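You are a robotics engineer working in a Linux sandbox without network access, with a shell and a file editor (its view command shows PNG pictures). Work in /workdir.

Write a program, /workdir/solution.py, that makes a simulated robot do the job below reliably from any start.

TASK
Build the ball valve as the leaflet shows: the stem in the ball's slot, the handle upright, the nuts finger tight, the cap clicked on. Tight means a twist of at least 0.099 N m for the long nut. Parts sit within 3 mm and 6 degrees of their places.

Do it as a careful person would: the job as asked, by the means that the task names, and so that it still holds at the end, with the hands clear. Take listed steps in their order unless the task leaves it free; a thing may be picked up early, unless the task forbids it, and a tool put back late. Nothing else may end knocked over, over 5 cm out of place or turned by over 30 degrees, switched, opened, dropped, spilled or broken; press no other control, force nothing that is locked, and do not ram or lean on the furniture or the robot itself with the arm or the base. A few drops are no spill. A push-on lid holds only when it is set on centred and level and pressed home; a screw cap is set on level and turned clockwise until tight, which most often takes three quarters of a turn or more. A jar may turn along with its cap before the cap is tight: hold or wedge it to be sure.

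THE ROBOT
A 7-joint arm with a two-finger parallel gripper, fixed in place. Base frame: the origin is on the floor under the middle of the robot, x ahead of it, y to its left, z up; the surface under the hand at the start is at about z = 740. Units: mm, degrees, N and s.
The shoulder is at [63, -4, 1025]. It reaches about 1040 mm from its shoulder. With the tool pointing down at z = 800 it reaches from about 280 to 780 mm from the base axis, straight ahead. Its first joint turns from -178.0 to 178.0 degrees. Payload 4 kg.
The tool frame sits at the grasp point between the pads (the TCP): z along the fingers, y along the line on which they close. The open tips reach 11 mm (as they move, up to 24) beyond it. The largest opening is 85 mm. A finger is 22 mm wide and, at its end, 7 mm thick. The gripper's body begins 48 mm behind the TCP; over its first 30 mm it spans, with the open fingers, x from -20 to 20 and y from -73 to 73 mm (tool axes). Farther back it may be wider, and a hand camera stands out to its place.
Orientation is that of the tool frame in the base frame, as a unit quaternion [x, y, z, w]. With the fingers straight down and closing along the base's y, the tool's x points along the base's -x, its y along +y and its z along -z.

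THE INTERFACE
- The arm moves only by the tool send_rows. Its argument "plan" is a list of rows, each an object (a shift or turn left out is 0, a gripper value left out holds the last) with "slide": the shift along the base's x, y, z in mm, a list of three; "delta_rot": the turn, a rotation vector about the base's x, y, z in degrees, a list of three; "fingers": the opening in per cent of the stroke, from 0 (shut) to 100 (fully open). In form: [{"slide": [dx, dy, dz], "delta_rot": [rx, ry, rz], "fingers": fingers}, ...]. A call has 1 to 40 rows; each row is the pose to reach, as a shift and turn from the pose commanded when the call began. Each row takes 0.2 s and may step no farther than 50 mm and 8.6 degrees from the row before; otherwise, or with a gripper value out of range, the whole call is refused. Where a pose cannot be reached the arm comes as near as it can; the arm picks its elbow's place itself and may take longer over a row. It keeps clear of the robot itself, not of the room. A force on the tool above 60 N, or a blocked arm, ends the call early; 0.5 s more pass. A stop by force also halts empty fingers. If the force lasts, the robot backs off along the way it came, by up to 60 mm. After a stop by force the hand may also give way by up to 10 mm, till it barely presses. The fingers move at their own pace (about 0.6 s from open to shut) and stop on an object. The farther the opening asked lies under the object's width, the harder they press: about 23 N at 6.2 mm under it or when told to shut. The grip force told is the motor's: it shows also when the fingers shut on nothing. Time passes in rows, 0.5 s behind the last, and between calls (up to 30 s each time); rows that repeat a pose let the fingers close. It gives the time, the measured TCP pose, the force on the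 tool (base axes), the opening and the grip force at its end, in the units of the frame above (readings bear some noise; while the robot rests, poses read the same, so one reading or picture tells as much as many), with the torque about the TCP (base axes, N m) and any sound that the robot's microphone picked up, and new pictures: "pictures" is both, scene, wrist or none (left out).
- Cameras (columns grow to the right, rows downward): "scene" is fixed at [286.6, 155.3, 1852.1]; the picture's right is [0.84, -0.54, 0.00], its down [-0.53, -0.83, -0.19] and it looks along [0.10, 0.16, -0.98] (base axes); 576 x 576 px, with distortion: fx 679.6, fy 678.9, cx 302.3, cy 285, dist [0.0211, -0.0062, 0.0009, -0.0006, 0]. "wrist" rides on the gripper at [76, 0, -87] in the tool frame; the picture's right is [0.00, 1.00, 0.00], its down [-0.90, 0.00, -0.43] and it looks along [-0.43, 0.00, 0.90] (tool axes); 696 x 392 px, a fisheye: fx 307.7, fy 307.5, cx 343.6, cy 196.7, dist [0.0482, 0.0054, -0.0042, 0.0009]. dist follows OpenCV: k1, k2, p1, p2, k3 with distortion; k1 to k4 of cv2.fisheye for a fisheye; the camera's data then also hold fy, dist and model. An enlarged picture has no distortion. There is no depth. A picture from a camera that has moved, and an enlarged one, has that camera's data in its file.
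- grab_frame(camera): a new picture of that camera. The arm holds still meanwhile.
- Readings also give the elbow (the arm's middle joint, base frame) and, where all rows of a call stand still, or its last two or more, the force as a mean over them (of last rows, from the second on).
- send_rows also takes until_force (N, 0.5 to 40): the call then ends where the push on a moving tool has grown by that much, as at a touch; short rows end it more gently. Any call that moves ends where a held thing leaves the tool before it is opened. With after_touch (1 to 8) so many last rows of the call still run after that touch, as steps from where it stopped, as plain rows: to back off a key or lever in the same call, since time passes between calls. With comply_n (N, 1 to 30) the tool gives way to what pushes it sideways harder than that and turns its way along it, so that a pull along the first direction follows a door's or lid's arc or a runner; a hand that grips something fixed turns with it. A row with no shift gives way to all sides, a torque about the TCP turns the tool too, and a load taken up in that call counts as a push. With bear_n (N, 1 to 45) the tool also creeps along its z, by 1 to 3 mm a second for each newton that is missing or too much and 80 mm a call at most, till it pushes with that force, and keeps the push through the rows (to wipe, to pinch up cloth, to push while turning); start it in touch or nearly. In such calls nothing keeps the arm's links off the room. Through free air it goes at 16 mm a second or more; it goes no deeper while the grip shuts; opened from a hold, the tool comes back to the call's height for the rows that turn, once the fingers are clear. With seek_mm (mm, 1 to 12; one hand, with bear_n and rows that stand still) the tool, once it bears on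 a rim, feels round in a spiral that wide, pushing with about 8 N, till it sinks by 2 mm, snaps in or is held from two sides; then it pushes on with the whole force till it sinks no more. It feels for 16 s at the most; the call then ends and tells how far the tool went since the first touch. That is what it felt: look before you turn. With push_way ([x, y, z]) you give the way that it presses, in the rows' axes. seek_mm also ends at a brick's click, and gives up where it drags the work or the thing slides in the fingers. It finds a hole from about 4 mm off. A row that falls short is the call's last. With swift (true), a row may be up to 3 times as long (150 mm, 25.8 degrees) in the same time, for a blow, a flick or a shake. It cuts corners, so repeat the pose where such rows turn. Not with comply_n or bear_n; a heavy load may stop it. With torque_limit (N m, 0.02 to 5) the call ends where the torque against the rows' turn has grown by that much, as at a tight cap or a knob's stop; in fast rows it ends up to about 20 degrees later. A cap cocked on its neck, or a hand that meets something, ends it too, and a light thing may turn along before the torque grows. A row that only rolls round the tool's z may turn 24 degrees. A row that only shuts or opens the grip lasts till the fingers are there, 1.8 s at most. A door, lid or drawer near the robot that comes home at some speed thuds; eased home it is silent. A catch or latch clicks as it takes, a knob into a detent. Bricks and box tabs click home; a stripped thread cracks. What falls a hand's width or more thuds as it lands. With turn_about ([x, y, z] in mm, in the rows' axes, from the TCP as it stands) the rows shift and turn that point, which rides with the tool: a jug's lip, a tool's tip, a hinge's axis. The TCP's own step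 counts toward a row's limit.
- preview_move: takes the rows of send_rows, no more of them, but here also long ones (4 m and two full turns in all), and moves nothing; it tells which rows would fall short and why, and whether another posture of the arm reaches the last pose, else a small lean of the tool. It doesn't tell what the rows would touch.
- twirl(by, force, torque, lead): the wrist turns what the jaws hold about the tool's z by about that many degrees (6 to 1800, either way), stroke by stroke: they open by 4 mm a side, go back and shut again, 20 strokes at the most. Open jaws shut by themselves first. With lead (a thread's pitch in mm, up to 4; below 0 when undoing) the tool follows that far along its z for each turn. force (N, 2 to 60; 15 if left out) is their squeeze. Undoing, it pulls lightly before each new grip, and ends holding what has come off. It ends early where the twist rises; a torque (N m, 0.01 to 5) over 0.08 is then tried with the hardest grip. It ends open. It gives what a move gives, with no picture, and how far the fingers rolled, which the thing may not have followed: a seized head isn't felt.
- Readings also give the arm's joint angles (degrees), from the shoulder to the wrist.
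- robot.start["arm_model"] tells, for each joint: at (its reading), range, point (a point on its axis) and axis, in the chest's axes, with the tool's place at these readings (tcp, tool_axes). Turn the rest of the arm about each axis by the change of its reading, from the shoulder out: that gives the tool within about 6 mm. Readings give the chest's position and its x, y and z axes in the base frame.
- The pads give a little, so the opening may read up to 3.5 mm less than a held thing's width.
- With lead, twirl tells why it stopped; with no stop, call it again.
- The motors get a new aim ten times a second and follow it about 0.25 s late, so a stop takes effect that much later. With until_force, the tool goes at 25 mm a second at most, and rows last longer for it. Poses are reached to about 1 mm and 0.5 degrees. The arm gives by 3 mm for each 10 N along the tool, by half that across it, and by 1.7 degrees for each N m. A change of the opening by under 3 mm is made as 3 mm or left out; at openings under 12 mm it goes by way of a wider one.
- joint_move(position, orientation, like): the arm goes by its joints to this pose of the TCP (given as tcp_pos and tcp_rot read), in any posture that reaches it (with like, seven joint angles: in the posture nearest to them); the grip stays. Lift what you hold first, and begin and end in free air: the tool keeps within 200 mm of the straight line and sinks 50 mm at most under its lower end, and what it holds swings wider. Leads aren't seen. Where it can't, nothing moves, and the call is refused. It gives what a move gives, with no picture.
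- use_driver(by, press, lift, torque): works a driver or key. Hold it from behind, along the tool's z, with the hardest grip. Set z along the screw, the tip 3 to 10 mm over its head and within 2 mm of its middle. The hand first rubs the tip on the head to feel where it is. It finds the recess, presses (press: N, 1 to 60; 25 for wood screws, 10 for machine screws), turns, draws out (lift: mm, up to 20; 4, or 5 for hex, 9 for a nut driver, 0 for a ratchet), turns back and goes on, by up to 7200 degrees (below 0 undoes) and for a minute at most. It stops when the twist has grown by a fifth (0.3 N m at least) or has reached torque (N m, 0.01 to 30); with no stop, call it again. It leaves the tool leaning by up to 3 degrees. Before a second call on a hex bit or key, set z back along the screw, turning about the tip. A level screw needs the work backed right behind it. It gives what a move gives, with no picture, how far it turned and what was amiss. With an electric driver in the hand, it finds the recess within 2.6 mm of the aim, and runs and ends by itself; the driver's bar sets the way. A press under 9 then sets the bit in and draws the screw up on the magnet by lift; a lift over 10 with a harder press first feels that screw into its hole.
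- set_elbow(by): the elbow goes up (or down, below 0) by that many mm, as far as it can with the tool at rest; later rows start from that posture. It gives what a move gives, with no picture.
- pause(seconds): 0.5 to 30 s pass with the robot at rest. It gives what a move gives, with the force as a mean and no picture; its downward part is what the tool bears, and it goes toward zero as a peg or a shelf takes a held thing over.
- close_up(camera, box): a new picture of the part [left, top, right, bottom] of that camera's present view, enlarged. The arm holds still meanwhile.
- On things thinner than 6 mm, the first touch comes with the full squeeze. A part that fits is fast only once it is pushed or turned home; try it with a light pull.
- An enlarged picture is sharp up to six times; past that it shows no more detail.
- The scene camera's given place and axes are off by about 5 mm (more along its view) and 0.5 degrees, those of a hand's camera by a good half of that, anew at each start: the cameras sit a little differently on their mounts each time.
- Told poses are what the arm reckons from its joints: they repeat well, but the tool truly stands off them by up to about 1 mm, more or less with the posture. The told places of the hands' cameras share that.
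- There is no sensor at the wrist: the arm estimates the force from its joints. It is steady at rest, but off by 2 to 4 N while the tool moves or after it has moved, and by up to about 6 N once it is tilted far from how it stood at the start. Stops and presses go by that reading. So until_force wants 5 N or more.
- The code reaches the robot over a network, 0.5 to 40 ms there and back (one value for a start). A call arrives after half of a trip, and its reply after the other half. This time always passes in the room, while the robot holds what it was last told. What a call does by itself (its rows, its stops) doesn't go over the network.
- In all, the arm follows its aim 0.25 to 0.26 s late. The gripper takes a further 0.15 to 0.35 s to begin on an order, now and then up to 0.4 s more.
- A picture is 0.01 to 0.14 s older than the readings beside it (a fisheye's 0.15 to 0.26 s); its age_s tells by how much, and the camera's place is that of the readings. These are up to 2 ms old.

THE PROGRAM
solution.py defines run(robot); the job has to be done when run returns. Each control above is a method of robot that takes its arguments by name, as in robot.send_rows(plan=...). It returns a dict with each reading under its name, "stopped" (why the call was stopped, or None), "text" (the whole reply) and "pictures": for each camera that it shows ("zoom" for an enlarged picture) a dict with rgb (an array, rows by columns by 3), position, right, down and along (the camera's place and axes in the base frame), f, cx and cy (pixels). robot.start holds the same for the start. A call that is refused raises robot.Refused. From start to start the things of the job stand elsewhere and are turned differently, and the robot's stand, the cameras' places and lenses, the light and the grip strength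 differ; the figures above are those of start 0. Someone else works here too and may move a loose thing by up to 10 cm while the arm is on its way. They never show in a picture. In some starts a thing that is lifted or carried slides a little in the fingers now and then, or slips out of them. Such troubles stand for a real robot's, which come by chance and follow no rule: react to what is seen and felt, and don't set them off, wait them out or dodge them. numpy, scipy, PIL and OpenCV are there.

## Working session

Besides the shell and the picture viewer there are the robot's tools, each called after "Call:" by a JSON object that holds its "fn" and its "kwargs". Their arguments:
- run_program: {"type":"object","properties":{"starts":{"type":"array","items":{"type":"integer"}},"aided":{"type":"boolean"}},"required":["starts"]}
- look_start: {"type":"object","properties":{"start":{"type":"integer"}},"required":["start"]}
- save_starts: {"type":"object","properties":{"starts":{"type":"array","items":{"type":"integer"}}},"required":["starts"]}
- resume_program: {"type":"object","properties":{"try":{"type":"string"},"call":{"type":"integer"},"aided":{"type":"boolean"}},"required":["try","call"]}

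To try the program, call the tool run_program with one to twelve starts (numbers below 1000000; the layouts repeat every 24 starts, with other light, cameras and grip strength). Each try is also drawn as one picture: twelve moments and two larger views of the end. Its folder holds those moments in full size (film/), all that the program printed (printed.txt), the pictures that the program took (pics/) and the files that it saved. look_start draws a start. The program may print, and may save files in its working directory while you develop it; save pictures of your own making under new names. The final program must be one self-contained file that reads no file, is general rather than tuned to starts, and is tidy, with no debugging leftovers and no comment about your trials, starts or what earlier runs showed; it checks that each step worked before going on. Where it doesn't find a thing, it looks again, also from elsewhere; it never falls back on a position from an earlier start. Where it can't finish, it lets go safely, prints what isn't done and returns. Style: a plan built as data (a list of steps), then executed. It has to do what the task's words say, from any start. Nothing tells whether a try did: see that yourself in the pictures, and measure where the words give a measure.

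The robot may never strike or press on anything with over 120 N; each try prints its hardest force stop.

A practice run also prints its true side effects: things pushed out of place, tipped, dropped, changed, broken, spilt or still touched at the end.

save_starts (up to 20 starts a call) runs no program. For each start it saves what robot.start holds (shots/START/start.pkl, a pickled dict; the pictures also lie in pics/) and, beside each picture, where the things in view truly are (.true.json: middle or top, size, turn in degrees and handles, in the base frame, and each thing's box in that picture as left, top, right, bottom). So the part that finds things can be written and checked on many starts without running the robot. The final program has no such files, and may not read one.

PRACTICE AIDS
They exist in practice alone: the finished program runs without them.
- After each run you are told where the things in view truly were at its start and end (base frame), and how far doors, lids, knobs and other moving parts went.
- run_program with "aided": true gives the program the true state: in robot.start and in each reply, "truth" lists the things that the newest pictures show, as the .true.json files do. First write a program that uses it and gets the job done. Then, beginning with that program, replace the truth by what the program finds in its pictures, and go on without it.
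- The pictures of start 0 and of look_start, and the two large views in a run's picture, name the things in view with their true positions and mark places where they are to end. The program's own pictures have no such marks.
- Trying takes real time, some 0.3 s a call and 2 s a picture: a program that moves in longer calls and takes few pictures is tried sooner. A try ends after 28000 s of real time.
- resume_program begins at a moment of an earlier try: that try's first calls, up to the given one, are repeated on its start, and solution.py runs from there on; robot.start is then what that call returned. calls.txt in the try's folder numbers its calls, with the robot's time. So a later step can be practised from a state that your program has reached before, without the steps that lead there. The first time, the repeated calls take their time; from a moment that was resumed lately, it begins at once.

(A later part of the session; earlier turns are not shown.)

```bash
cd /workdir; cat dev/src/h_job.py
```

```text
# ---------------------------------------------------------------- the job

PITCH = 1.25


class Place(NamedTuple):
    """Where a part goes, and how."""
    kind: str
    goal: np.ndarray                # its pose in the fixture's frame
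    stops: tuple                    # how far before the goal it is lined up with the thing named by `onto`
    short: float                    # how far before the goal it may be let go
    way: np.ndarray = DOWNWARD      # the way in
    onto: str = 'fixture'
    past: float = 2.5               # how far beyond the goal it is aimed
    lean: float = 12                # how far the hand may lean
    sink: float = None              # the fingertips' depth, if not the usual
    press: tuple = None             # the opening with which the fingers push on it afterwards, and how far its face is from its middle
    tight: bool = False             # it always needs that push
    rim: float = 0                  # the width of the rim on which it has to be centred
    fast: bool = False              # it cannot simply be pulled off again
    sure: float = 0.4               # the merit with which it has to be seen there

    def askew(self, T):
        """How far a part at T is from being the right side up."""
        return angle_between(KINDS[self.kind].upward(T, self.goal), UP)

    def suits(self, T):
        """Whether a part at T, in the fixture's frame, sits right."""
        if KINDS[self.kind].fold > 4:
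            return norm((T - self.goal)[:3, 3]) < 2.3 and angle_between(T[:3, 2], self.goal[:3, 2]) < 5
        return alike(T, self.goal, 2.3, 5)


class Job(Handler):
    def find(self, place):
        """The handiest of the loose parts that suit the place, measured."""
        kind, measured = KINDS[place.kind], []

        def awkward(thing):
            turned = place.askew(thing.pose) // 60
            doubt = 0.25 if turned > 1 and thing not in measured else 1
            flat = kind.thin and thing.place[2] < TABLE + 10
            in_the_way = kind.snags and (norm((thing.place - self.bench.deck)[:2]) < 70 or 15 < place.askew(thing.pose) < 165)
            return turned * doubt + flat / 2 - 4 * in_the_way + len(self.bench.trouble(thing.place)) / 3 + norm(thing.place - self.arm.shoulder) / 2000

        for fresh in (False, True):
            if fresh:
                self.survey()
            while len(things := [thing for thing in self.bench.loose if thing.kind is kind]) >= (fresh or self.missing[kind.name]):
                thing = min(things, key=awkward)
                if thing in measured:
                    return thing
                if self.locate(thing):
                    measured.append(thing)
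        raise Setback(f'no {kind.name} was found')

    def fetch(self, place):
        """Take a part so that it can go to its place; it is set down and taken anew if need be. Returns its pose there."""
        for moves in range(4):
            thing = self.find(place)
            if len(self.bench.trouble(thing.place)) % 5 == 4:
                self.shove(thing)
                continue
            ready = thing.kind.model is not BALL or (place.askew(thing.pose) < 20 and self.find_slot(thing))
            plan = self.plan_fit(thing, place) if ready else None
            if plan:
                return self.take(thing, *plan)
            plan = (moves and place.askew(thing.pose) > 45 and self.plan_aside(thing, place, True)) or self.plan_aside(thing, place)
            if not plan:
                self.shove(thing)
                raise Setback(f'the {thing.kind.name} cannot be gripped where it lies')
            self.put_down(self.take(thing, *plan))
        raise Setback(f'the {place.kind} cannot be gripped as it has to be')

    def press(self, place, force):
        """Push a part home: down with the fingertips, at four points, or backward with the fingers' sides."""
        arm, fixture, (opening, face) = self.arm, self.bench.fixture, place.press
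        way, point = fixture[:3, :3] @ place.way, place.goal[:3, 3] - place.way * face
        upright = place.way is DOWNWARD
        for yaws in ((90, 270), (0, 180)) if upright else ((90,),):
            tips = point if upright else point - [0, 11, 6]
            T = min((fixture @ hand(yaw, 0, tips + UP * fingertip(opening)) for yaw in yaws), key=arm.effort)
            before = shift(*-way * (place.short + 8)) @ T
            self.travel(before, opening)
            arm.go(shift(*way * 3) @ T, step=2, until_force=6)
            arm.push(way, force)
            arm.go(before, step=10)

    def inspect(self, place):
        """Look at a place, from several sides if need be. Returns the part that is seen at or near it, or None."""
        kind, fixture = KINDS[place.kind], self.bench.fixture
        goal, upright, ahead = fixture @ place.goal, place.way is DOWNWARD, heading(fixture[:3, 1])
        starts = [shift(*fixture[:3, :3] @ place.way * -back) @ goal @ turn(z=yaw) for back in (0, 3, 6, 9)
                  for yaw in {'nut': (0, 15, 30, 45), 'cap': (0, 15, 30, 45), 'body': (0, 90, 180, 270)}.get(kind.name, (0,))]
        spread = (0.05, 0.05, 3, 2, 2, 1) if upright else (0.5, 3, 0.4, 2.5, 2, 1)
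        screens = [shape for shape in self.bench.screens() if shape[0] is not kind.model or not alike(shape[1], goal, 1, 1)]
        above = [(42, ahead if kind.model is BALL else None), (30, ahead + 35), (30, ahead - 35)]
        for slant, facing in above if upright else [(35, ahead + 90), (35, ahead - 90), (10, None)]:
            thing = Thing(kind, goal)
            view = self.peek(thing.place, kind.model.radius + 20, slant, facing, thing)
            thing.pose, agree = max((fit(kind.model, T, [view], spread, (2, 1, 0.5), screens, fixture) for T in starts), key=lambda f: f[1])
            if kind.model is BALL:
                thing.pose, contrast = slot_in(view, thing.pose)
                agree *= contrast > 0.4
            sunk = (thing.pose - goal)[:3, 3] @ fixture[:3, :3] @ place.way > 3
            if not sunk and agree * np.sqrt(1 if kind.paint == 'steel' else view.coat(kind, thing.pose, screens)[1]) > place.sure:
                return thing
        return None

    def screw(self, torque):
        """Turn the nut between the fingers until it takes this twist."""
        for _ in range(4):
            self.arm.twirl(1800, torque, PITCH)
            if 'twist' in (self.arm.state['stopped'] or ''):
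                return
        raise Setback('the nut does not get tight')

    def centre(self, place):
        """Close the fingers round a ring and the rim that it lies on, from two sides."""
        arm, width = self.arm, place.rim
        for yaws in ((90, 270), (0, 180)):
            T = min((self.bench.fixture @ hand(yaw, 0, place.goal[:3, 3] + UP * (fingertip(width) - 5)) for yaw in yaws), key=arm.effort)
            self.travel(shift(z=20) @ T, width + 14)
            arm.go(T, step=4, until_force=8)
            arm.grip(width - 2)
            arm.grip(width + 14)
            arm.move(UP * 20, step=10)

    def fit_in(self, place):
        """Fetch a part and leave it at its place."""
        goal = self.fetch(place)
        self.insert(place, goal)
        if place.kind == 'nut':
            self.screw(0.04)
        self.lost = self.let_go()

    def settle(self, place, thing):
        """Help a part on that has stopped short of its place."""
        if place.kind == 'nut':
            self.tighten(place, 0.06, thing.pose)
        if place.rim:
            self.centre(place)
        if place.press:
            self.press(place, 48 if place.way is DOWNWARD else 25)

    def take_off(self, place, thing):
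        """Take a part off the valve, and set it aside."""
        self.bench.measure(thing, [self.peek(thing.place, thing.kind.model.radius + 16, slant, but=thing) for slant in (0, 38)])
        plan = self.plan_fit(thing, place) or self.plan_aside(thing, place)
        if plan:
            self.bench.loose.append(thing)
            self.pick(thing, plan[0], self.bench.fixture[:3, :3] @ place.way * -place.stops[0])
            self.lost = None

    def landed(self, place):
        """The part that last left the fingers, if it has come down at the place and not beside it."""
        lost, goal = self.lost, apply(self.bench.fixture, place.goal[:3, 3])
        if not lost or norm((lost.place - goal)[:2]) > 60:
            return None
        if lost in self.bench.loose and self.locate(lost):
            if norm((lost.place - goal)[:2]) > 4 or lost.place[2] < goal[2] - 15:
                self.lost = None
                return None
            self.bench.loose.remove(lost)
            if not place.suits(inv(self.bench.fixture) @ lost.pose):
                self.settle(place, lost)
        self.lost = self.inspect(place)
        return self.lost

    def confirm(self, place):
        """See that a part sits right, and help it on if it does not."""
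        bench, goal = self.bench, self.bench.fixture @ place.goal
        for tries in (2, 1, 0):
            thing = self.inspect(place)
            if not thing:
                self.drop_at(KINDS[place.kind], goal)
                raise Setback(f'the {place.kind} is not at its place')
            if place.suits(inv(bench.fixture) @ thing.pose):
                break
            if not tries:
                if not place.fast:
                    self.take_off(place, thing)
                raise Setback(f'the {place.kind} does not sit right')
            self.settle(place, thing)
        self.lost = None
        bench.built.append(Thing(KINDS[place.kind], goal))
        self.missing[place.kind] -= 1

    def build(self, place):
        if not self.landed(place):
            self.fit_in(place)
        if place.rim:
            self.centre(place)
        if place.tight:
            self.press(place, 30)
        self.confirm(place)

    def click(self, cock):
        """With the stem right in, the handle stops the cap just before it can catch. So the cap is cocked until it jams on
        the pin, draws the stem out a little, and is pushed home under a load from the side, which keeps the stem out."""
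        arm, (side, way) = self.arm, self.bench.fixture[:3, :2].T
        arm.push(way, 9)
        home, pin = arm.aim, apply(arm.aim @ self.held.pose, [0, 0, -4])

        def cocked(share, out):
            clear = 8.5 * np.sin(np.radians(abs(cock) * share))
            return shift(*pin - way * (out + clear)) @ turn(z=cock * share) @ shift(*-pin) @ home

        if 'snap' in arm.heard:
            return
        course = [(0.25, 0), (0.5, 0), (0.75, 0), (1, 0), (1, 0), (1, 1.7), (1, 3.3), (1, 3.3), (0.66, 3.3), (0.33, 3.3), (0, 3.5)]
        arm.follow([cocked(*stage) for stage in course for _ in range(2)])
        arm.bear(side, 24, 30)
        if (arm.pose - home)[:3, 3] @ side > 12:
            arm.move(way * -14, step=5)
            raise Setback('the cap has come off the pin')
        for _ in range(14):
            if arm.follow([shift(*way * 1.3) @ arm.aim] * 2) or 'snap' in arm.heard or arm.force @ way < -15:
                break
        arm.go(shift(*way * ((arm.pose - home)[:3, 3] @ way)) @ home, step=8)
        self.check_hold()

    def click_on(self, place):
        """Fetch the cap, and keep hold of it until it is heard to catch."""
        arm = self.arm
        thing = 'snap' not in arm.heard and self.landed(place)
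        if 'snap' not in arm.heard:
            if thing:
                self.take_off(place, thing)
                raise Setback('the cap only hangs on the pin')
            self.insert(place, self.fetch(place))
            for cock in (15, -15, 18, -18, 20, -20):
                if 'snap' not in arm.heard:
                    self.click(cock)
            arm.push(self.bench.fixture[:3, 1], 12)
            self.lost = self.let_go()
            if 'snap' not in arm.heard:
                raise Setback('the cap did not click')
        self.confirm(place)

    def straighten(self, place, cap):
        """Close the fingers on the handle's upper wing, push the stem home by its cap, and see that the handle stands upright."""
        arm, width = self.arm, KINDS[place.kind].holds[0].width
        T = self.bench.fixture @ hand(90, 0, place.goal[:3, 3] + [0, -4, 14 + fingertip(width)])
        self.travel(shift(z=30) @ T, width + 18)
        if arm.touch(T, 8, 5) < 4:
            arm.pinch(width, True)
            arm.grip(width + 18)
        arm.move(UP * 30, step=15)
        self.press(cap, 22)
        thing = self.inspect(place)
        if not (thing and place.suits(inv(self.bench.fixture) @ thing.pose)):
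            raise Setback(f'the {place.kind} is not upright')

    def tighten(self, place, torque, nut=None):
        arm, (hold, *_) = self.arm, KINDS['nut'].holds
        goal = self.bench.fixture @ place.goal
        point = goal[:3, 3] + UP * (0 if nut is None else (nut - goal)[2, 3])
        T = min((pinching(point, heading(goal[:3, 0]) + yaw, 0, hold.sink, hold.width) for yaw in range(45, 360, 90)), key=arm.effort)
        self.travel(shift(z=16) @ T, 23)
        if arm.touch(T, 8, 4) > 3:
            raise Setback('the fingers do not go over the nut')
        self.screw(torque)
        arm.move(UP * 30, step=15)

    def withdraw(self):
        self.travel(self.arm.within(self.bench.fixture @ hand(90, 0, (0, -120, 330))), STROKE)

    def recover(self):
        """After a setback: put down whatever is held, as level as it can be."""
        if self.held:
            kind, carry = self.held.kind, self.held.pose
            tops = [(carry @ S)[:3, :3] @ rest[2, :3] for rest in kind.rests for S in kind.twins]
            level = min((tilt_for(up) for up in tops if abs(up[1]) < 0.2), key=abs, default=0)
            grip, spots = self.grip._replace(carry=carry), self.bench.free_spots(self.arm.pose[:3, 3], self.arm.shoulder)
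            pose = next((Q for fall in (0, 2, 4, 7, 11, 16, 25) for tilt in (np.clip(level, -50, 50), 0)
                         for Q in self.spare_poses(self.held, grip, tilt, ROOMS[1], spots, fall)), None)
            if pose is None:
                raise Setback(f'there is no place to put the {kind.name} down')
            self.put_down(pose)


NUTS = [Place('nut', shift(x, y, 110.7), (17,), 13.5, lean=2, past=-6, fast=True) for x, y in STUDS]
CROSSWISE = [NUTS[k] for k in (0, 3, 1, 2)]
WING = Place('handle', shift(0, -60.4, 62.1) @ FRONTWARD, (22, 11), 2, BACKWARD, 'stem', lean=56, press=(12, 4.1), sure=0.33)
TIP = Place('cap', shift(0, -71.9, 61.8) @ FRONTWARD, (13,), 2.5, BACKWARD, 'stem', lean=56, press=(0, 7.45), fast=True, sure=0.35)
PLAN = [
    ('find the fixture and the parts', Job.set_up),
    ('lower seal', Job.build, Place('seal', shift(z=39.2), (85, 14), 10.5, lean=2, press=(52, 1.35), tight=True)),
    ('lower seat, cup up', Job.build, Place('seat', shift(z=45.3), (80, 10), 2.5, press=(30, 5.45), sure=0.52)),
    ('ball, slot to the front', Job.build, Place('ball', shift(z=62.8), (75, 14), 2, sure=0.25)),
    ('centre body', Job.build, Place('body', shift(z=62.8), (80, 40), 2.5, press=(52, 21.8), sure=0.35)),
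    ('stem', Job.build, Place('stem', shift(0, -45.2, 62.8) @ FRONTWARD, (36,), 2.2, BACKWARD, 'body', 0.3, 56, press=(0, 28.1), sure=0.35)),
    ('upper seat, cup down', Job.build, Place('seat', shift(z=80) @ UPTURNED, (50, 15), 6, sink=-1, press=(26, 5.45), sure=0.45)),
    ('upper seal', Job.build, Place('seal', shift(z=86), (40, 8), 5.5, lean=2, rim=59.6)),
    ('upper end', Job.build, Place('end', shift(z=96.3), (45, 28), 5.5, press=(52, 0.4), tight=True, sure=0.33)),
    *[(f'washer {k + 1}', Job.build, Place('washer', shift(x, y, 97.7), (22,), 8, press=(10, 1), sure=0.52))
      for k, (x, y) in enumerate(STUDS)],
    *[(f'nut {k + 1}', Job.build, nut) for k, nut in enumerate(CROSSWISE)],
    *[(f'nut {k + 1} to {torque} N m', Job.tighten, nut, torque) for torque in (0.12, 0.16) for k, nut in enumerate(CROSSWISE)],
    ('gland ring', Job.build, Place('ring', shift(0, -51.1, 62.4) @ FRONTWARD, (33, 21), 2, BACKWARD, 'stem', lean=56, press=(14, 5.07))),
    ('handle', Job.build, WING),
    ('cap, clicked on', Job.click_on, TIP),
    ('handle upright', Job.straighten, WING, TIP),
    ('take the hand away', Job.withdraw),
]
ATTEMPTS = 20


def attempt(job, title, action, *details):
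    """Do one step, starting afresh after each setback. Returns whether it is done."""
    for _ in range(ATTEMPTS):
        try:
            job.recover()
            action(job, *details)
            return True
        except (Setback, job.robot.Refused) as setback:
            print(f'{title}: {setback}')
    return False


def execute(job, plan):
    for done, step in enumerate(plan):
        if not attempt(job, *step):
            if job.bench:
                attempt(job, *plan[-1])
            print('Not done:', '; '.join(title for title, *_ in plan[done:]))
            return
    print('The valve is built.')


def run(robot):
    job = Job(robot)
    job.missing = Counter(details[0].kind for _, action, *details in PLAN if action in (Job.build, Job.click_on))
    execute(job, PLAN)
```

```bash
cd /workdir; cat dev/src/g_build.py dev/src/f_job.py
```

```text
# ---------------------------------------------------------------- handling the parts

# The tool pose that takes a part, the part's pose in the tool frame, the hold, and the opening to come and go with.
Grip = namedtuple('Grip', 'pose carry hold opening')
DOWNWARD, BACKWARD = -UP, np.array([0.0, 1.0, 0.0])
ROOMS = ((10, 2.5), (7, 1.5), (5, 0.6))         # how much wider than a part the fingers open, and how far they keep off all else
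NUDGES = ((0, 0), (0, 0), (0.9, 0), (-0.9, 0), (0, 0.9), (0, -0.9), (1.3, 1.3), (-1.3, -1.3), (1.3, -1.3), (-1.3, 1.3))


def key(T):
    return (T.round(1) + 0.0).tobytes()


class Handler(Scout):
    """Picks parts up, sets them aside and brings them to their places."""

    def grips(self, thing, holds, tilts=TILTS):
        """All ways to pinch the part that are within reach, each with its cost."""
        kind, misses = thing.kind, self.bench.trouble(thing.place)
        for hold, S in product(holds, kind.twins):
            U = thing.pose @ S @ hold.frame
            if abs(U[2, 0]) > 0.135 or U[2, 3] > thing.top or (kind.thin and U[2, 2] < 0):
                continue
            for side, tilt in product((90, -90), (0,) if hold.shaky else tilts):
                H = pinching(U[:3, 3], heading(U[:3, 0]) + side, tilt, hold.sink, hold.width)
                carry = inv(H) @ thing.pose @ S
                if self.arm.reaches(H) and (kind.thin or between_pads(apply(carry, kind.model.points[::3]), hold.width)):
                    tried = sum(1 if used is hold else 0.3 for T, used in misses if alike(H, T, 500, 25))
                    askew = abs(tilt) / (2 if kind.thin and hold.sink < 2 else 20) + 10 * abs(U[2, 0])
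                    yield hold.cost + askew + self.arm.effort(H) + tried, Grip(H, carry, hold, None)

    def roomy(self, T, width, room, but):
        """Whether the fingers can come to this pose, or leave it, and close on one part alone."""
        gap, margin = room
        others = (apply(inv(T) @ other.pose, other.kind.model.core[:200]) for other in self.bench.loose if other is not but)
        return (self.free(T, width + gap, margin, but) and self.free(T, width, margin, but)
                and all(self.free(T @ shift(z=-back), width + gap, margin, but) for back in (20, 45))
                and not any((abs(points - [0, 0, fingertip(width) - 19]) < [11, width / 2, 19]).all(1).any() for points in others))

    def choose(self, thing, options, placing):
        """Of options (cost, grip, how), the cheapest that has room and for which `placing` finds the part's next pose."""
        taken, put = {}, {}
        options = [(cost + 1.5 * k, room, grip, how) for cost, grip, how in options for k, room in enumerate(ROOMS)]
        for _, room, grip, how in sorted(options, key=lambda o: o[0]):
            taking, putting = (room, key(grip.pose)), (room, key(grip.carry), how)
            if put.get(putting, True) is not None:
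                if taking not in taken:
                    fingers = apply(inv(grip.carry), gripper(round(min(grip.hold.width + room[0], STROKE))).points)
                    taken[taking] = not thing.kind.model.contains(fingers, 0.5).any() and self.roomy(grip.pose, grip.hold.width, room, thing)
                if taken[taking]:
                    put[putting] = placing(grip, how, room)
                    if put[putting] is not None:
                        return grip._replace(opening=grip.hold.width + room[0]), put[putting]
        return None

    def plan_fit(self, thing, place):
        """A grip with which the part can go straight to its place, and its pose there; or None."""
        kind, goal, way = thing.kind, self.bench.fixture @ place.goal, self.bench.fixture[:3, :3] @ place.way
        holds = [hold if place.sink is None else hold._replace(sink=place.sink) for hold in kind.holds if not hold.shaky]

        def leaning(Q, grip):
            """How far the hand leans there; at the front of the valve its camera has to look at it."""
            T = Q @ inv(grip.carry)
            return 180 if T[:3, 0] @ way > 0.3 > abs(way[2]) else angle_between(T[:3, 2], -UP)

        def placing(grip, _, room):
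            goals = [goal @ S for S in kind.twins[:kind.fold] if leaning(goal @ S, grip) < leaning(goal, grip) + 3]
            for Q in sorted(goals, key=lambda Q: self.arm.effort(Q @ inv(grip.carry))):
                poses = [shift(*-way * back) @ Q @ inv(grip.carry) for back in np.linspace(place.short, place.stops[0], 4)]
                if all(self.free(T, grip.hold.width + gap, room[1], thing) for gap in (room[0], 0) for T in poses):
                    return Q
            return None

        return self.choose(thing, [(cost + leaning(goal, grip) / 15, grip, None) for cost, grip in self.grips(thing, holds)
                                   if leaning(goal, grip) < place.lean], placing)

    def plan_aside(self, thing, place, last=False):
        """A grip, and a pose to put the part down in from which it can go on to its place; or None. The `last` such move
        has to turn it the right side up. A washer goes on a rib, where the fingers can reach under it."""
        kind, here, options, prospects = thing.kind, thing.pose, [], {}
        spots = self.bench.perches(thing) if kind.model is WASHER else self.bench.free_spots(thing.place, self.arm.shoulder)
        tops = [(place.askew(rest) // 12, S[:3, :3] @ rest[2, :3])
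                for rest in kind.rests for S in kind.twins[::max(kind.fold // 2, 1)]] + [(16, None)] * (not kind.thin)
        for (cost, grip), (loss, top) in product(self.grips(thing, kind.holds), tops):
            up = grip.pose[2, :3] if top is None else grip.carry[:3, :3] @ top
            for tilt in {np.clip(tilt_for(up), -most, most) for most in (30, 40, 50, 55)}:
                off = angle_between(hand(0, tilt)[:3, :3] @ up, UP)
                if (not last and off < 4) if loss else off < kind.rights:
                    options.append((cost + loss + abs(tilt) / 30 + (tilt > 30) + off / 8, grip, tilt))

        def leads_on(Q):
            there = key(kind.nearest(Q, here))
            if there not in prospects and len(prospects) < 24:
                thing.pose = Q
                prospects[there] = self.plan_fit(thing, place) or (place.askew(Q) > 45 and self.plan_aside(thing, place, True))
                thing.pose = here
            return prospects.get(there, True)

        def placing(grip, tilt, room):
            falls = (0, 5, 10) if kind.model is SEAL else (0,)
            return next((Q for fall in falls for Q in self.spare_poses(thing, grip, tilt, room, spots, fall)
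                         if last or fall or 2 < place.askew(Q) < kind.rights or leads_on(Q)), None)

        return self.choose(thing, options, placing)

    def spare_poses(self, thing, grip, tilt, room, spots, fall=0.0):
        """Poses `fall` mm over the spots in which the tilted hand can leave the part."""
        model = thing.kind.model
        for spot in spots:
            poses = [hand(yaw, tilt) @ grip.carry for yaw in range(0, 360, 30)]
            poses = [placed(Q, spot - UP * (apply(Q, model.points)[:, 2].min() - Q[2, 3] - fall)) for Q in poses]
            for Q in sorted(poses, key=lambda Q: self.arm.effort(Q @ inv(grip.carry)))[:7]:
                if self.roomy(Q @ inv(grip.carry), grip.hold.width, room, thing) and self.bench.clear(model, Q, 5, thing):
                    yield Q

    def plan_shove(self, thing):
        """Where the shut fingers start, behind the part or on top of it, how far they have to go to meet it, and how far they
        then take it along, to where it can be gripped; or None."""
        kind, bench, here, tries = thing.kind, self.bench, thing.pose, len(self.bench.trouble(thing.place))
        ground, top = bench.ground(thing.place), np.r_[thing.place[:2], thing.top]

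        def strokes(way, far):
            starts = [(ground - way * (kind.model.radius + 14), 12)] + [(top, 0)] * (kind.model is not BALL)
            for (point, slack), tilt, yaw, aside in product(starts[::-1 if tries % 2 else 1], TILTS[:9], range(0, 360, 45), (0, 6, -6)):
                T = pinching(point + UP * 5 + cross(UP, way) * aside, heading(way) + yaw, tilt, 4, 0)
                course = [shift(*way * (far + slack) * share) @ T for share in (0, 1, 0.33, 0.66)]
                if all(self.free(U, 0, 1, thing) for U in [*course, *[U @ shift(z=-40) for U in course[:2]]]):
                    yield T, way * slack, way * far

        for far, bearing in product((12, 25, 60, 120), np.roll(range(0, 360, 30), 5 * tries)):
            way = apply(turn(z=heading(bench.fixture[:3, 0]) + bearing), [1, 0, 0])
            ends = [shift(*way * far * share) @ here for share in (0.3, 0.6, 1)]
            outward = way @ bench.fixture[:3, 1] < 0.1 and (inv(bench.fixture) @ ends[-1])[1, 3] < -200
            if outward or not all(bench.clear(kind.model, shift(z=1) @ T, 0.3, thing) and bench.vacant(kind, T, thing) for T in ends):
                continue
            thing.pose = shift(z=min(bench.ground(ends[-1][:3, 3])[2] - ground[2], 0)) @ ends[-1]
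            grips = [grip for cost, grip in self.grips(thing, kind.holds, (0, 30, -30)) if cost < 5]
            gained = any(self.roomy(grip.pose, grip.hold.width, ROOMS[1], thing) for grip in grips[::1 + len(grips) // 150])
            thing.pose = here
            if gained and (plan := next(strokes(way, far), None)):
                return plan
        return None

    def shove(self, thing):
        plan, arm = self.plan_shove(thing), self.arm
        self.bench.misses.append((shift(*thing.place), None))
        if plan:
            T, slack, stroke = plan
            self.handled.add(thing.kind)
            self.travel(T @ shift(z=-40), 0)
            if arm.touch(T, 8, 5) < 3:
                arm.go(shift(z=-2.5 * thing.kind.thin if slack.any() else -4.5) @ T)
                arm.move(slack + stroke, step=4, until_force=15)
                thing.pose = shift(*(arm.pose - T)[:2, 3] - slack[:2]) @ thing.pose
                arm.move(UP * 4 - slack / 4)
            arm.go(arm.aim @ shift(z=-40), step=15)

    def pick(self, thing, grip, away=UP * 25):
        """Take the part, after a last look from just over it."""
        arm, bench, kind, hold, screens = self.arm, self.bench, thing.kind, grip.hold, self.bench.screens(thing)
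        self.travel(grip.pose @ shift(z=-45), grip.opening)
        view = arm.look(thing.place, kind.model.radius + 14)
        T, agree = fit(kind.model, thing.pose, [view], (2, 2, 0.005, 0.005, 0.005, 0.05), (3, 1.6, 0.9, 0.5), screens)
        bench.misses.append((placed(grip.pose, thing.place), hold))
        if (agree < 0.6 and merit(kind, T, [view], agree, screens) < 0.6 * kind.least) or not alike(T, thing.pose, 4, 8):
            raise Setback(f'the {kind.name} has been moved')
        pose, thing.pose = T @ inv(thing.pose) @ grip.pose, T
        self.handled.add(kind)
        arm.go(pose @ shift(z=-45))
        if arm.touch(shift(z=2) @ pose, 9, 5) > 2:
            arm.go(pose @ shift(z=-45))
            raise Setback(f'the fingers met something beside the {kind.name}')
        arm.go(shift(z=-hold.dip) @ pose, hold.width + 5, step=3)
        arm.nip(hold.width) if hold.shaky else arm.pinch(hold.width, kind.thin)
        carry = inv(arm.pose) @ pose @ grip.carry
        carry[1, 3] = grip.carry[1, 3]
        if arm.holds(hold):
            arm.go(shift(*unit(away) * 4) @ pose, step=4)
        if not arm.holds(hold):
            arm.go(shift(z=1) @ pose, max(grip.opening, arm.opening + 5))
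            arm.go(pose @ shift(z=-45))
            raise Setback(f'the fingers did not get hold of the {kind.name}')
        bench.misses.pop()
        bench.loose.remove(thing)
        self.held, self.grip = Thing(kind, carry), grip
        arm.go(shift(*away) @ pose, step=13)
        self.check_hold()

    def take(self, thing, grip, pose):
        """Pick a part up that is to go to this pose, and return the pose; a hexagon held by its corners may roll onto its flats."""
        self.pick(thing, grip)
        rolled = turn(z=30 if thing.kind.fold == 6 and self.arm.opening < grip.hold.width - 1.5 else 0)
        self.held.pose, self.grip = self.held.pose @ rolled, grip._replace(carry=grip.carry @ rolled)
        return pose @ rolled

    def let_go(self):
        """Open, and draw the fingers back. Returns the part, where it was let go."""
        arm, thing = self.arm, Thing(self.held.kind, self.arm.pose @ self.held.pose)
        self.held = None
        arm.grip(self.grip.opening)
        arm.go(arm.aim @ shift(z=-max(45, thing.kind.model.radius + 25)), step=15)
        return thing

    def put_down(self, pose):
        tool = pose @ inv(self.held.pose)
        self.travel(shift(z=25) @ tool)
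        if self.arm.touch(shift(z=-1.5) @ tool, 6, 3) > 7 and self.balked is not self.held:
            self.balked = self.held
            self.bench.misses.append((shift(*self.bench.ground(pose[:3, 3])), None))
            raise Setback(f'something lies where the {self.held.kind.name} was to be put down')
        self.bench.loose.append(self.let_go())

    def line_up(self, place, goal):
        """From one picture of both, correct where the held part is and where it is to go. Returns the latter."""
        arm, bench, kind = self.arm, self.bench, self.held.kind
        T = arm.pose @ self.held.pose
        view = arm.look(T[:3, 3], max(kind.model.radius + 16, 50))
        firm, slid = (fit(kind.model, T, [view], spread, reaches, bench.screens(), arm.pose) for spread, reaches in (
            ((1, 0.3, 0.02, 0.05, 0.05, 0.05), (2, 1, 0.5)), ((4, 1, 4, 1, 8, 1), (7, 4, 2, 1, 0.5))))
        T, agree = slid if slid[1] > firm[1] + 0.1 else firm
        if agree < 0.5 * kind.least:
            raise Setback(f'the {kind.name} does not sit in the fingers as it should')
        self.held.pose = inv(arm.pose) @ T
        onto = next((thing for thing in bench.built if thing.kind.name == place.onto), Thing(BASE, bench.fixture))
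        screens = [shape for shape in bench.screens() if shape[0] is not onto.kind.model] + [(kind.model, T)]
        seen, agree = fit(onto.kind.model, onto.pose, [view], (1, 1, 0.02, 0.005, 0.005, 0.2), (1.6, 0.9, 0.5), screens)
        return seen @ inv(onto.pose) @ goal if agree > 0.2 and alike(seen, onto.pose, 2.5, 3) else goal

    def insert(self, place, goal):
        """Bring the held part to its place, and keep hold of it."""
        arm, axes = self.arm, self.bench.fixture[:3, :3]
        way = axes @ place.way
        sideways = np.array([axes[:, 0], cross(way, axes[:, 0])])

        def at(pose, back):
            return shift(*-way * back) @ pose @ inv(self.held.pose)

        def left(pose):
            return (pose - arm.pose @ self.held.pose)[:3, 3] @ way

        def sight():
            seen = self.line_up(place, goal)
            T = at(seen, place.short)
            if not alike(self.held.pose, self.grip.carry, 3, 4) and (
                    angle_between(T[:3, 2], -UP) > place.lean + 4 or not self.free(T, self.grip.hold.width, -0.5)):
                raise Setback(f'the {self.held.kind.name} has slid in the fingers')
            return seen

        self.travel(at(goal, place.stops[0]))
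        entry = arm.aim
        try:
            for before, stop in zip(place.stops, place.stops[1:]):
                seen = sight()
                arm.go(at(seen, before))
                arm.touch(at(seen, stop), 8, 5)
                self.check_hold()
            for nudge in NUDGES:
                seen = shift(*nudge @ sideways) @ sight()
                arm.go(at(seen, place.stops[-1]), step=5)
                depths = np.arange(-place.past, place.short, 0.25)
                back = next((back for back in depths if self.free(at(seen, back), self.grip.hold.width, 0)), place.short - 1)
                arm.go(at(seen, back), step=2, until_force=8 if place.way is DOWNWARD else 13)
                self.check_hold()
                if left(seen) < place.short:
                    return
                arm.go(at(seen, place.stops[-1]), step=5)
            raise Setback(f'the {self.held.kind.name} does not go in')
        except Setback:
            arm.move(way * min((entry - arm.aim)[:3, 3] @ way, 0), step=8)
            raise


# ---------------------------------------------------------------- getting about, and finding things

TABLE = 740.0
HEIGHTS = (20, 28, 42, 60, 95, 122, 135, 160, 200, 285)     # over the table, for the lowest point of the hand and its load
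TILTS = (0, 10, -10, 20, -20, 30, -30, 40, -40, 50, -50)
SURVEY = [(-100, -120), (-300, -120), (-280, 110), (0, 110), (280, 110), (300, -120), (100, -120)]


class Setback(Exception):
    """Something went wrong, and the step starts afresh."""


class Scout:
    """Moves the arm about the bench without touching anything, and finds out what lies where."""

    def __init__(self, robot):
        self.robot, self.arm = robot, Arm(robot)
        self.bench = None
        self.held, self.grip = None, None       # the part in the hand, with its pose in the tool frame; how it was taken
        self.missing = Counter()                # the parts that are not built in yet
        self.mirages = []                       # where a closer look did not bear out a part
        self.surveys = 0
        self.handled = set()                    # the kinds that the fingers have touched
        self.lost = None                        # the part that last left the fingers
        self.barred = []                        # poses that the arm did not get to
        self.balked = None                      # the part that last met something early as it was put down

    def free(self, T, opening, margin, but=None):
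        return (self.arm.reaches(T) and not any(alike(T, U, 40, 12) for U in self.barred)
                and self.bench.clear(gripper(round(min(opening, STROKE))), T, margin, but))

    def route(self, goal, opening):
        """Poses that lead up, across and down to the goal, as low as is safe; a part is carried gently, and close to the ground."""
        arm, bench = self.arm, self.bench
        shapes = [(gripper(round(opening)), np.eye(4))] + ([self.held.shape] if self.held else [])
        heights = HEIGHTS if self.held else HEIGHTS[3 if norm((goal - arm.aim)[:2, 3]) > 120 else 1:]

        def raised(T, height):
            low = min(apply(T @ G, model.points)[:, 2].min() for model, G in shapes)
            return arm.within(shift(z=max(TABLE + height - low, 0)) @ T)

        def in_front(T):
            return shift(*bench.fixture[:3, 1] * min(-20 - apply(inv(bench.fixture), T[:3, 3])[1], 0)) @ T if bench else T

        def safe(S, T):
            return bench and all(bench.clear(model, shift(z=-8) @ U @ G, 10) for U in [S, *arm.between(S, T, 13)] for model, G in shapes)

        courses, A, B = [], raised(arm.aim, heights[0]), raised(goal, heights[0])
        for C, D in ((A, B), (in_front(A), in_front(B))):
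            across = [T for T in [*arm.between(A, C), *arm.between(C, D, 38, arm.swing(goal)), *arm.between(D, B)]
                      if not alike(T, A, 1, 1) and not alike(T, B, 1, 1)]
            course = [A, *[shift(z=-300 if self.held else 0) @ T for T in across], B]
            needs = [next((h for h in heights if safe(raised(S, h), raised(T, h))), heights[-1]) for S, T in zip(course, course[1:])]
            levels = np.maximum([needs[0], *needs], [*needs, needs[-1]]) if self.held else [max(needs)] * len(course)
            courses.append((sum(levels), list(map(raised, course, levels))))
            if max(needs) == heights[0]:
                break
        poses, course = [arm.aim], min(courses, key=lambda c: c[0])[1]
        for T in [*course, goal]:
            if not alike(T, poses[-1], 0.05, 0.05):
                poses += arm.between(poses[-1], T, 20 if self.held else 48) + [T] * (T is course[0] or T is course[-1])
        return poses[1:]

    def travel(self, goal, opening=None):
        arm = self.arm
        if arm.twisted and not self.held:
            arm.unwind()
        for attempt in range(3):
            why = arm.follow(self.route(goal, arm.opening if opening is None else opening) or [goal], opening)
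            self.check_hold()
            if why and 'force' in why:
                raise Setback('the hand met something on its way')
            arm.rest_elbow()
            if alike(arm.pose, goal, 3, 2) and arm.state['joint angles'][5] > 0:
                return
            if attempt:
                arm.unwind()
        self.barred.append(goal)
        raise Setback('the arm did not get there')

    def drop_at(self, kind, T):
        """Note that a part has come down somewhere under this pose."""
        self.lost = Thing(kind, placed(T, self.bench.ground(T[:3, 3]) + UP * kind.rests[0][2, 3]))
        self.bench.loose.append(self.lost)

    def check_hold(self):
        if self.held and not self.arm.holds(self.grip.hold):
            thing, self.held = self.held, None
            self.drop_at(thing.kind, self.arm.pose @ thing.pose)
            raise Setback(f'the {thing.kind.name} slipped out of the fingers')

    def peek(self, point, half, slant, facing=None, but=None):
        """A picture of what lies within `half` mm of the point: `slant` degrees off the vertical, toward `facing` if it can be."""
        arm, near, options = self.arm, max(195, 2.6 * half), []
        for yaw, tilt, back in product(range(0, 360, 30), (-55, -40, -25.5, -10, 0, 10, 20), (0, 60, 140)):
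            T = arm.within(arm.viewing(point, near + back, heading(self.bench.fixture[:3, 1]) + yaw, tilt))
            camera = T @ arm.camera
            sight = point - camera[:3, 3]
            askew = 0 if facing is None else abs(wrap(heading(sight) - facing))
            options.append((arm.effort(T) + abs(angle_between(sight, -UP) - slant) / 8 + abs(norm(sight) - near) / 100
                            + angle_between(sight, camera[:3, 2]) / 15 + askew / 12, T))
        marks = point + np.c_[np.r_[ROUND[0][::3] * 0.6, ROUND[0][::6] * 0.2] * half, np.zeros(18)]
        marks = apply(but.pose, but.kind.model.core[:40]) if but else marks
        best = np.inf, None
        for cost, T in sorted(options, key=lambda o: o[0]):
            if cost < best[0] and self.free(T, STROKE, 15):
                cost += 8 * screened(marks, (T @ arm.camera)[:3, 3], [(gripper(round(STROKE)), T), *self.bench.screens(but)]).mean()
                best = min(best, (cost, T), key=lambda o: o[0])
        if best[1] is None:
            raise Setback('there is no place to look from')
        self.travel(best[1], STROKE)
        return arm.look(point, half)

    def find_fixture(self):
        """The fixture's rough pose, with its y away from the robot; sought in the first pictures, then along an arc."""
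        arm = self.arm
        views = [View(picture) for picture in self.robot.start['pictures'].values()]
        for bearing in (None, 0, 50, -50, 100, -100):
            if bearing is not None:
                self.travel(arm.within(arm.viewing(apply(turn(z=bearing), [550, 0, TABLE]), 450, bearing + 180, -25.5)), STROKE)
                views = [View(self.robot.grab_frame(camera=name)['pictures'][name]) for name in ('wrist', 'scene')]
            found = [f for view in views for f in search(BASE, view, np.array([0, 0, TABLE]), 900, BASE.rests)]
            places = [T[:3, 3] for _, T in sorted(found, key=lambda f: -f[0]) if 300 < norm((T[:3, 3] - arm.shoulder)[:2]) < 800]
            for place in places[:2]:
                self.travel(arm.within(arm.viewing(place, 430, heading(arm.shoulder - place), -25.5)), STROKE)
                view = arm.look(place, 170)
                fits = [fit(FIXTURE, T, [view], (8, 8, 1, 0.1, 0.1, 5), (8, 5, 3, 1.5, 0.9))
                        for _, T in search(BASE, view, place, 110, BASE.rests)[:3]]
                T, agree = max(fits, key=lambda f: f[1], default=(None, 0))
                if agree > 0.4:
                    return T if T[:3, 1] @ (T[:3, 3] - arm.shoulder) > 0 else T @ turn(z=180)
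        raise Setback('the fixture was not found')

    def set_up(self):
        """Find the fixture, and learn from it how the hand's camera sits on its mount."""
        arm, self.bench = self.arm, None
        arm.mount, self.surveys = np.eye(4), 0
        fixture = self.find_fixture()
        self.bench, middle, views = Bench(fixture), apply(fixture, [0, 0, 50]), []
        for yaw, tilt in ((0, 0), (90, 0), (180, 0), (180, -25)):
            self.travel(arm.within(arm.viewing(middle, 240, heading(fixture[:3, 1]) + yaw, tilt)), STROKE)
            views.append(arm.look(middle, 85))
        arm.mount, self.bench.fixture, agree = calibrate(views, fixture)
        if agree < 0.4:
            raise Setback('the pictures of the fixture do not agree')
        self.survey()
        if len(self.bench.loose) < self.missing.total():
            self.survey()

    def seek(self, kind, areas, count=1, but=None):
        """The likeliest places of a kind in these areas, as (merit, pose). Once handled, it may lie in an odd pose."""
        def doubted(match):
            return match[0] / (1 + sum(k is kind and norm(match[1][:3, 3] - place) < 12 for k, place in self.mirages))

        def best():
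            ranked = sorted(found, key=doubted, reverse=True)
            return [(score, T) for k, (score, T) in enumerate(ranked) if all(norm((T - U)[:3, 3]) > 10 for _, U in ranked[:k])][:count]

        bench = self.bench
        ledges = [(view, np.r_[(middle if half < 55 else bench.deck)[:2], TABLE + z], min(half, 55)) for view, middle, half in areas
                  for z in LEDGES if kind.snags and half < 150 and norm((middle - bench.deck)[:2]) < half + 55]
        found = bench.spot(kind, areas, kind.rests if but or bench.built else kind.usual, count, but)
        for places, aloft in ((areas, False), (ledges, True)) if kind in self.handled else ():
            if sum(doubted(match) > kind.least + 0.1 for match in best()) < count:
                found += [(0.75 * score, T) for score, T in bench.spot(kind, places, kind.tumbles, count, but, aloft)]
        return best()

    def survey(self):
        """Look the whole table over for the missing parts, each time from other places."""
        arm, bench, views = self.arm, self.bench, []
        x0, y0, yaw = [(0, 0, 180), (60, 45, 150), (-60, -45, 210), (-60, 45, 180), (60, -45, 180)][self.surveys % 5]
        for x, y in SURVEY:
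            point = apply(bench.fixture, [x + x0, y + y0, 0])
            self.travel(arm.within(arm.viewing(point, 420, heading(bench.fixture[:3, 1]) + yaw, -25.5)), STROKE)
            views.append(arm.look(point, 195))
        if not self.surveys:
            bench.leaflet = find_leaflet(views, bench.fixture)
        self.surveys, bench.loose = self.surveys + 1, []
        areas = [(view, np.r_[view.eye[:2], TABLE + 3], 175) for view in views]
        on_top = [(self.peek(bench.deck, 90, 0), bench.deck, 54)] if self.handled else []
        for name, kind in KINDS.items():
            count = self.missing[name]
            found = self.seek(kind, areas + on_top * (kind in self.handled), count) if count else []
            bench.loose += [Thing(kind, T) for score, T in found if score > kind.least / 2]

    def locate(self, thing):
        """Measure a part at or near the place where it is believed to be. Returns whether it is there."""
        kind, bench = thing.kind, self.bench
        close = kind.model.radius + 16
        for half in (close, close + 115, close):
            top = self.peek(thing.place, half, 0, but=thing)
            found = self.seek(kind, [(top, bench.ground(thing.place), half - kind.model.radius + 5)], but=thing)
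            if found and found[0][0] > 0.7 * kind.least:
                believed, thing.pose = thing.pose, found[0][1]
                if half > close:
                    continue
                face = kind.upward(thing.pose, kind.rests[0])
                facing = heading(-face) if kind.thin and face[2] < 0.6 else None
                if bench.measure(thing, [top, self.peek(thing.place, close, 38, facing, thing)]) > kind.least:
                    return True
                thing.pose = believed
            if half > close:
                break
        self.mirages.append((kind, thing.place))
        bench.loose.remove(thing)
        return False

    def find_slot(self, ball):
        """Turn the ball's pose to where its slot is, which shows only from its own side. Returns whether it was seen."""
        facing = heading(ball.place - self.arm.shoulder)
        for turned in (0, 90, -90, 180, 45, -135):
            view = self.peek(ball.place, 35, 40, facing + turned, ball)
            ball.pose, contrast = slot_in(view, ball.pose)
            if contrast > 0.5:
                if abs(wrap(heading(ball.place - view.eye) - heading(ball.pose[:3, 1]))) > 35:
                    view = self.peek(ball.place, 35, 40, heading(ball.pose[:3, 1]), ball)
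                    ball.pose, contrast = slot_in(view, ball.pose)
                return contrast > 0.5
        return False
```

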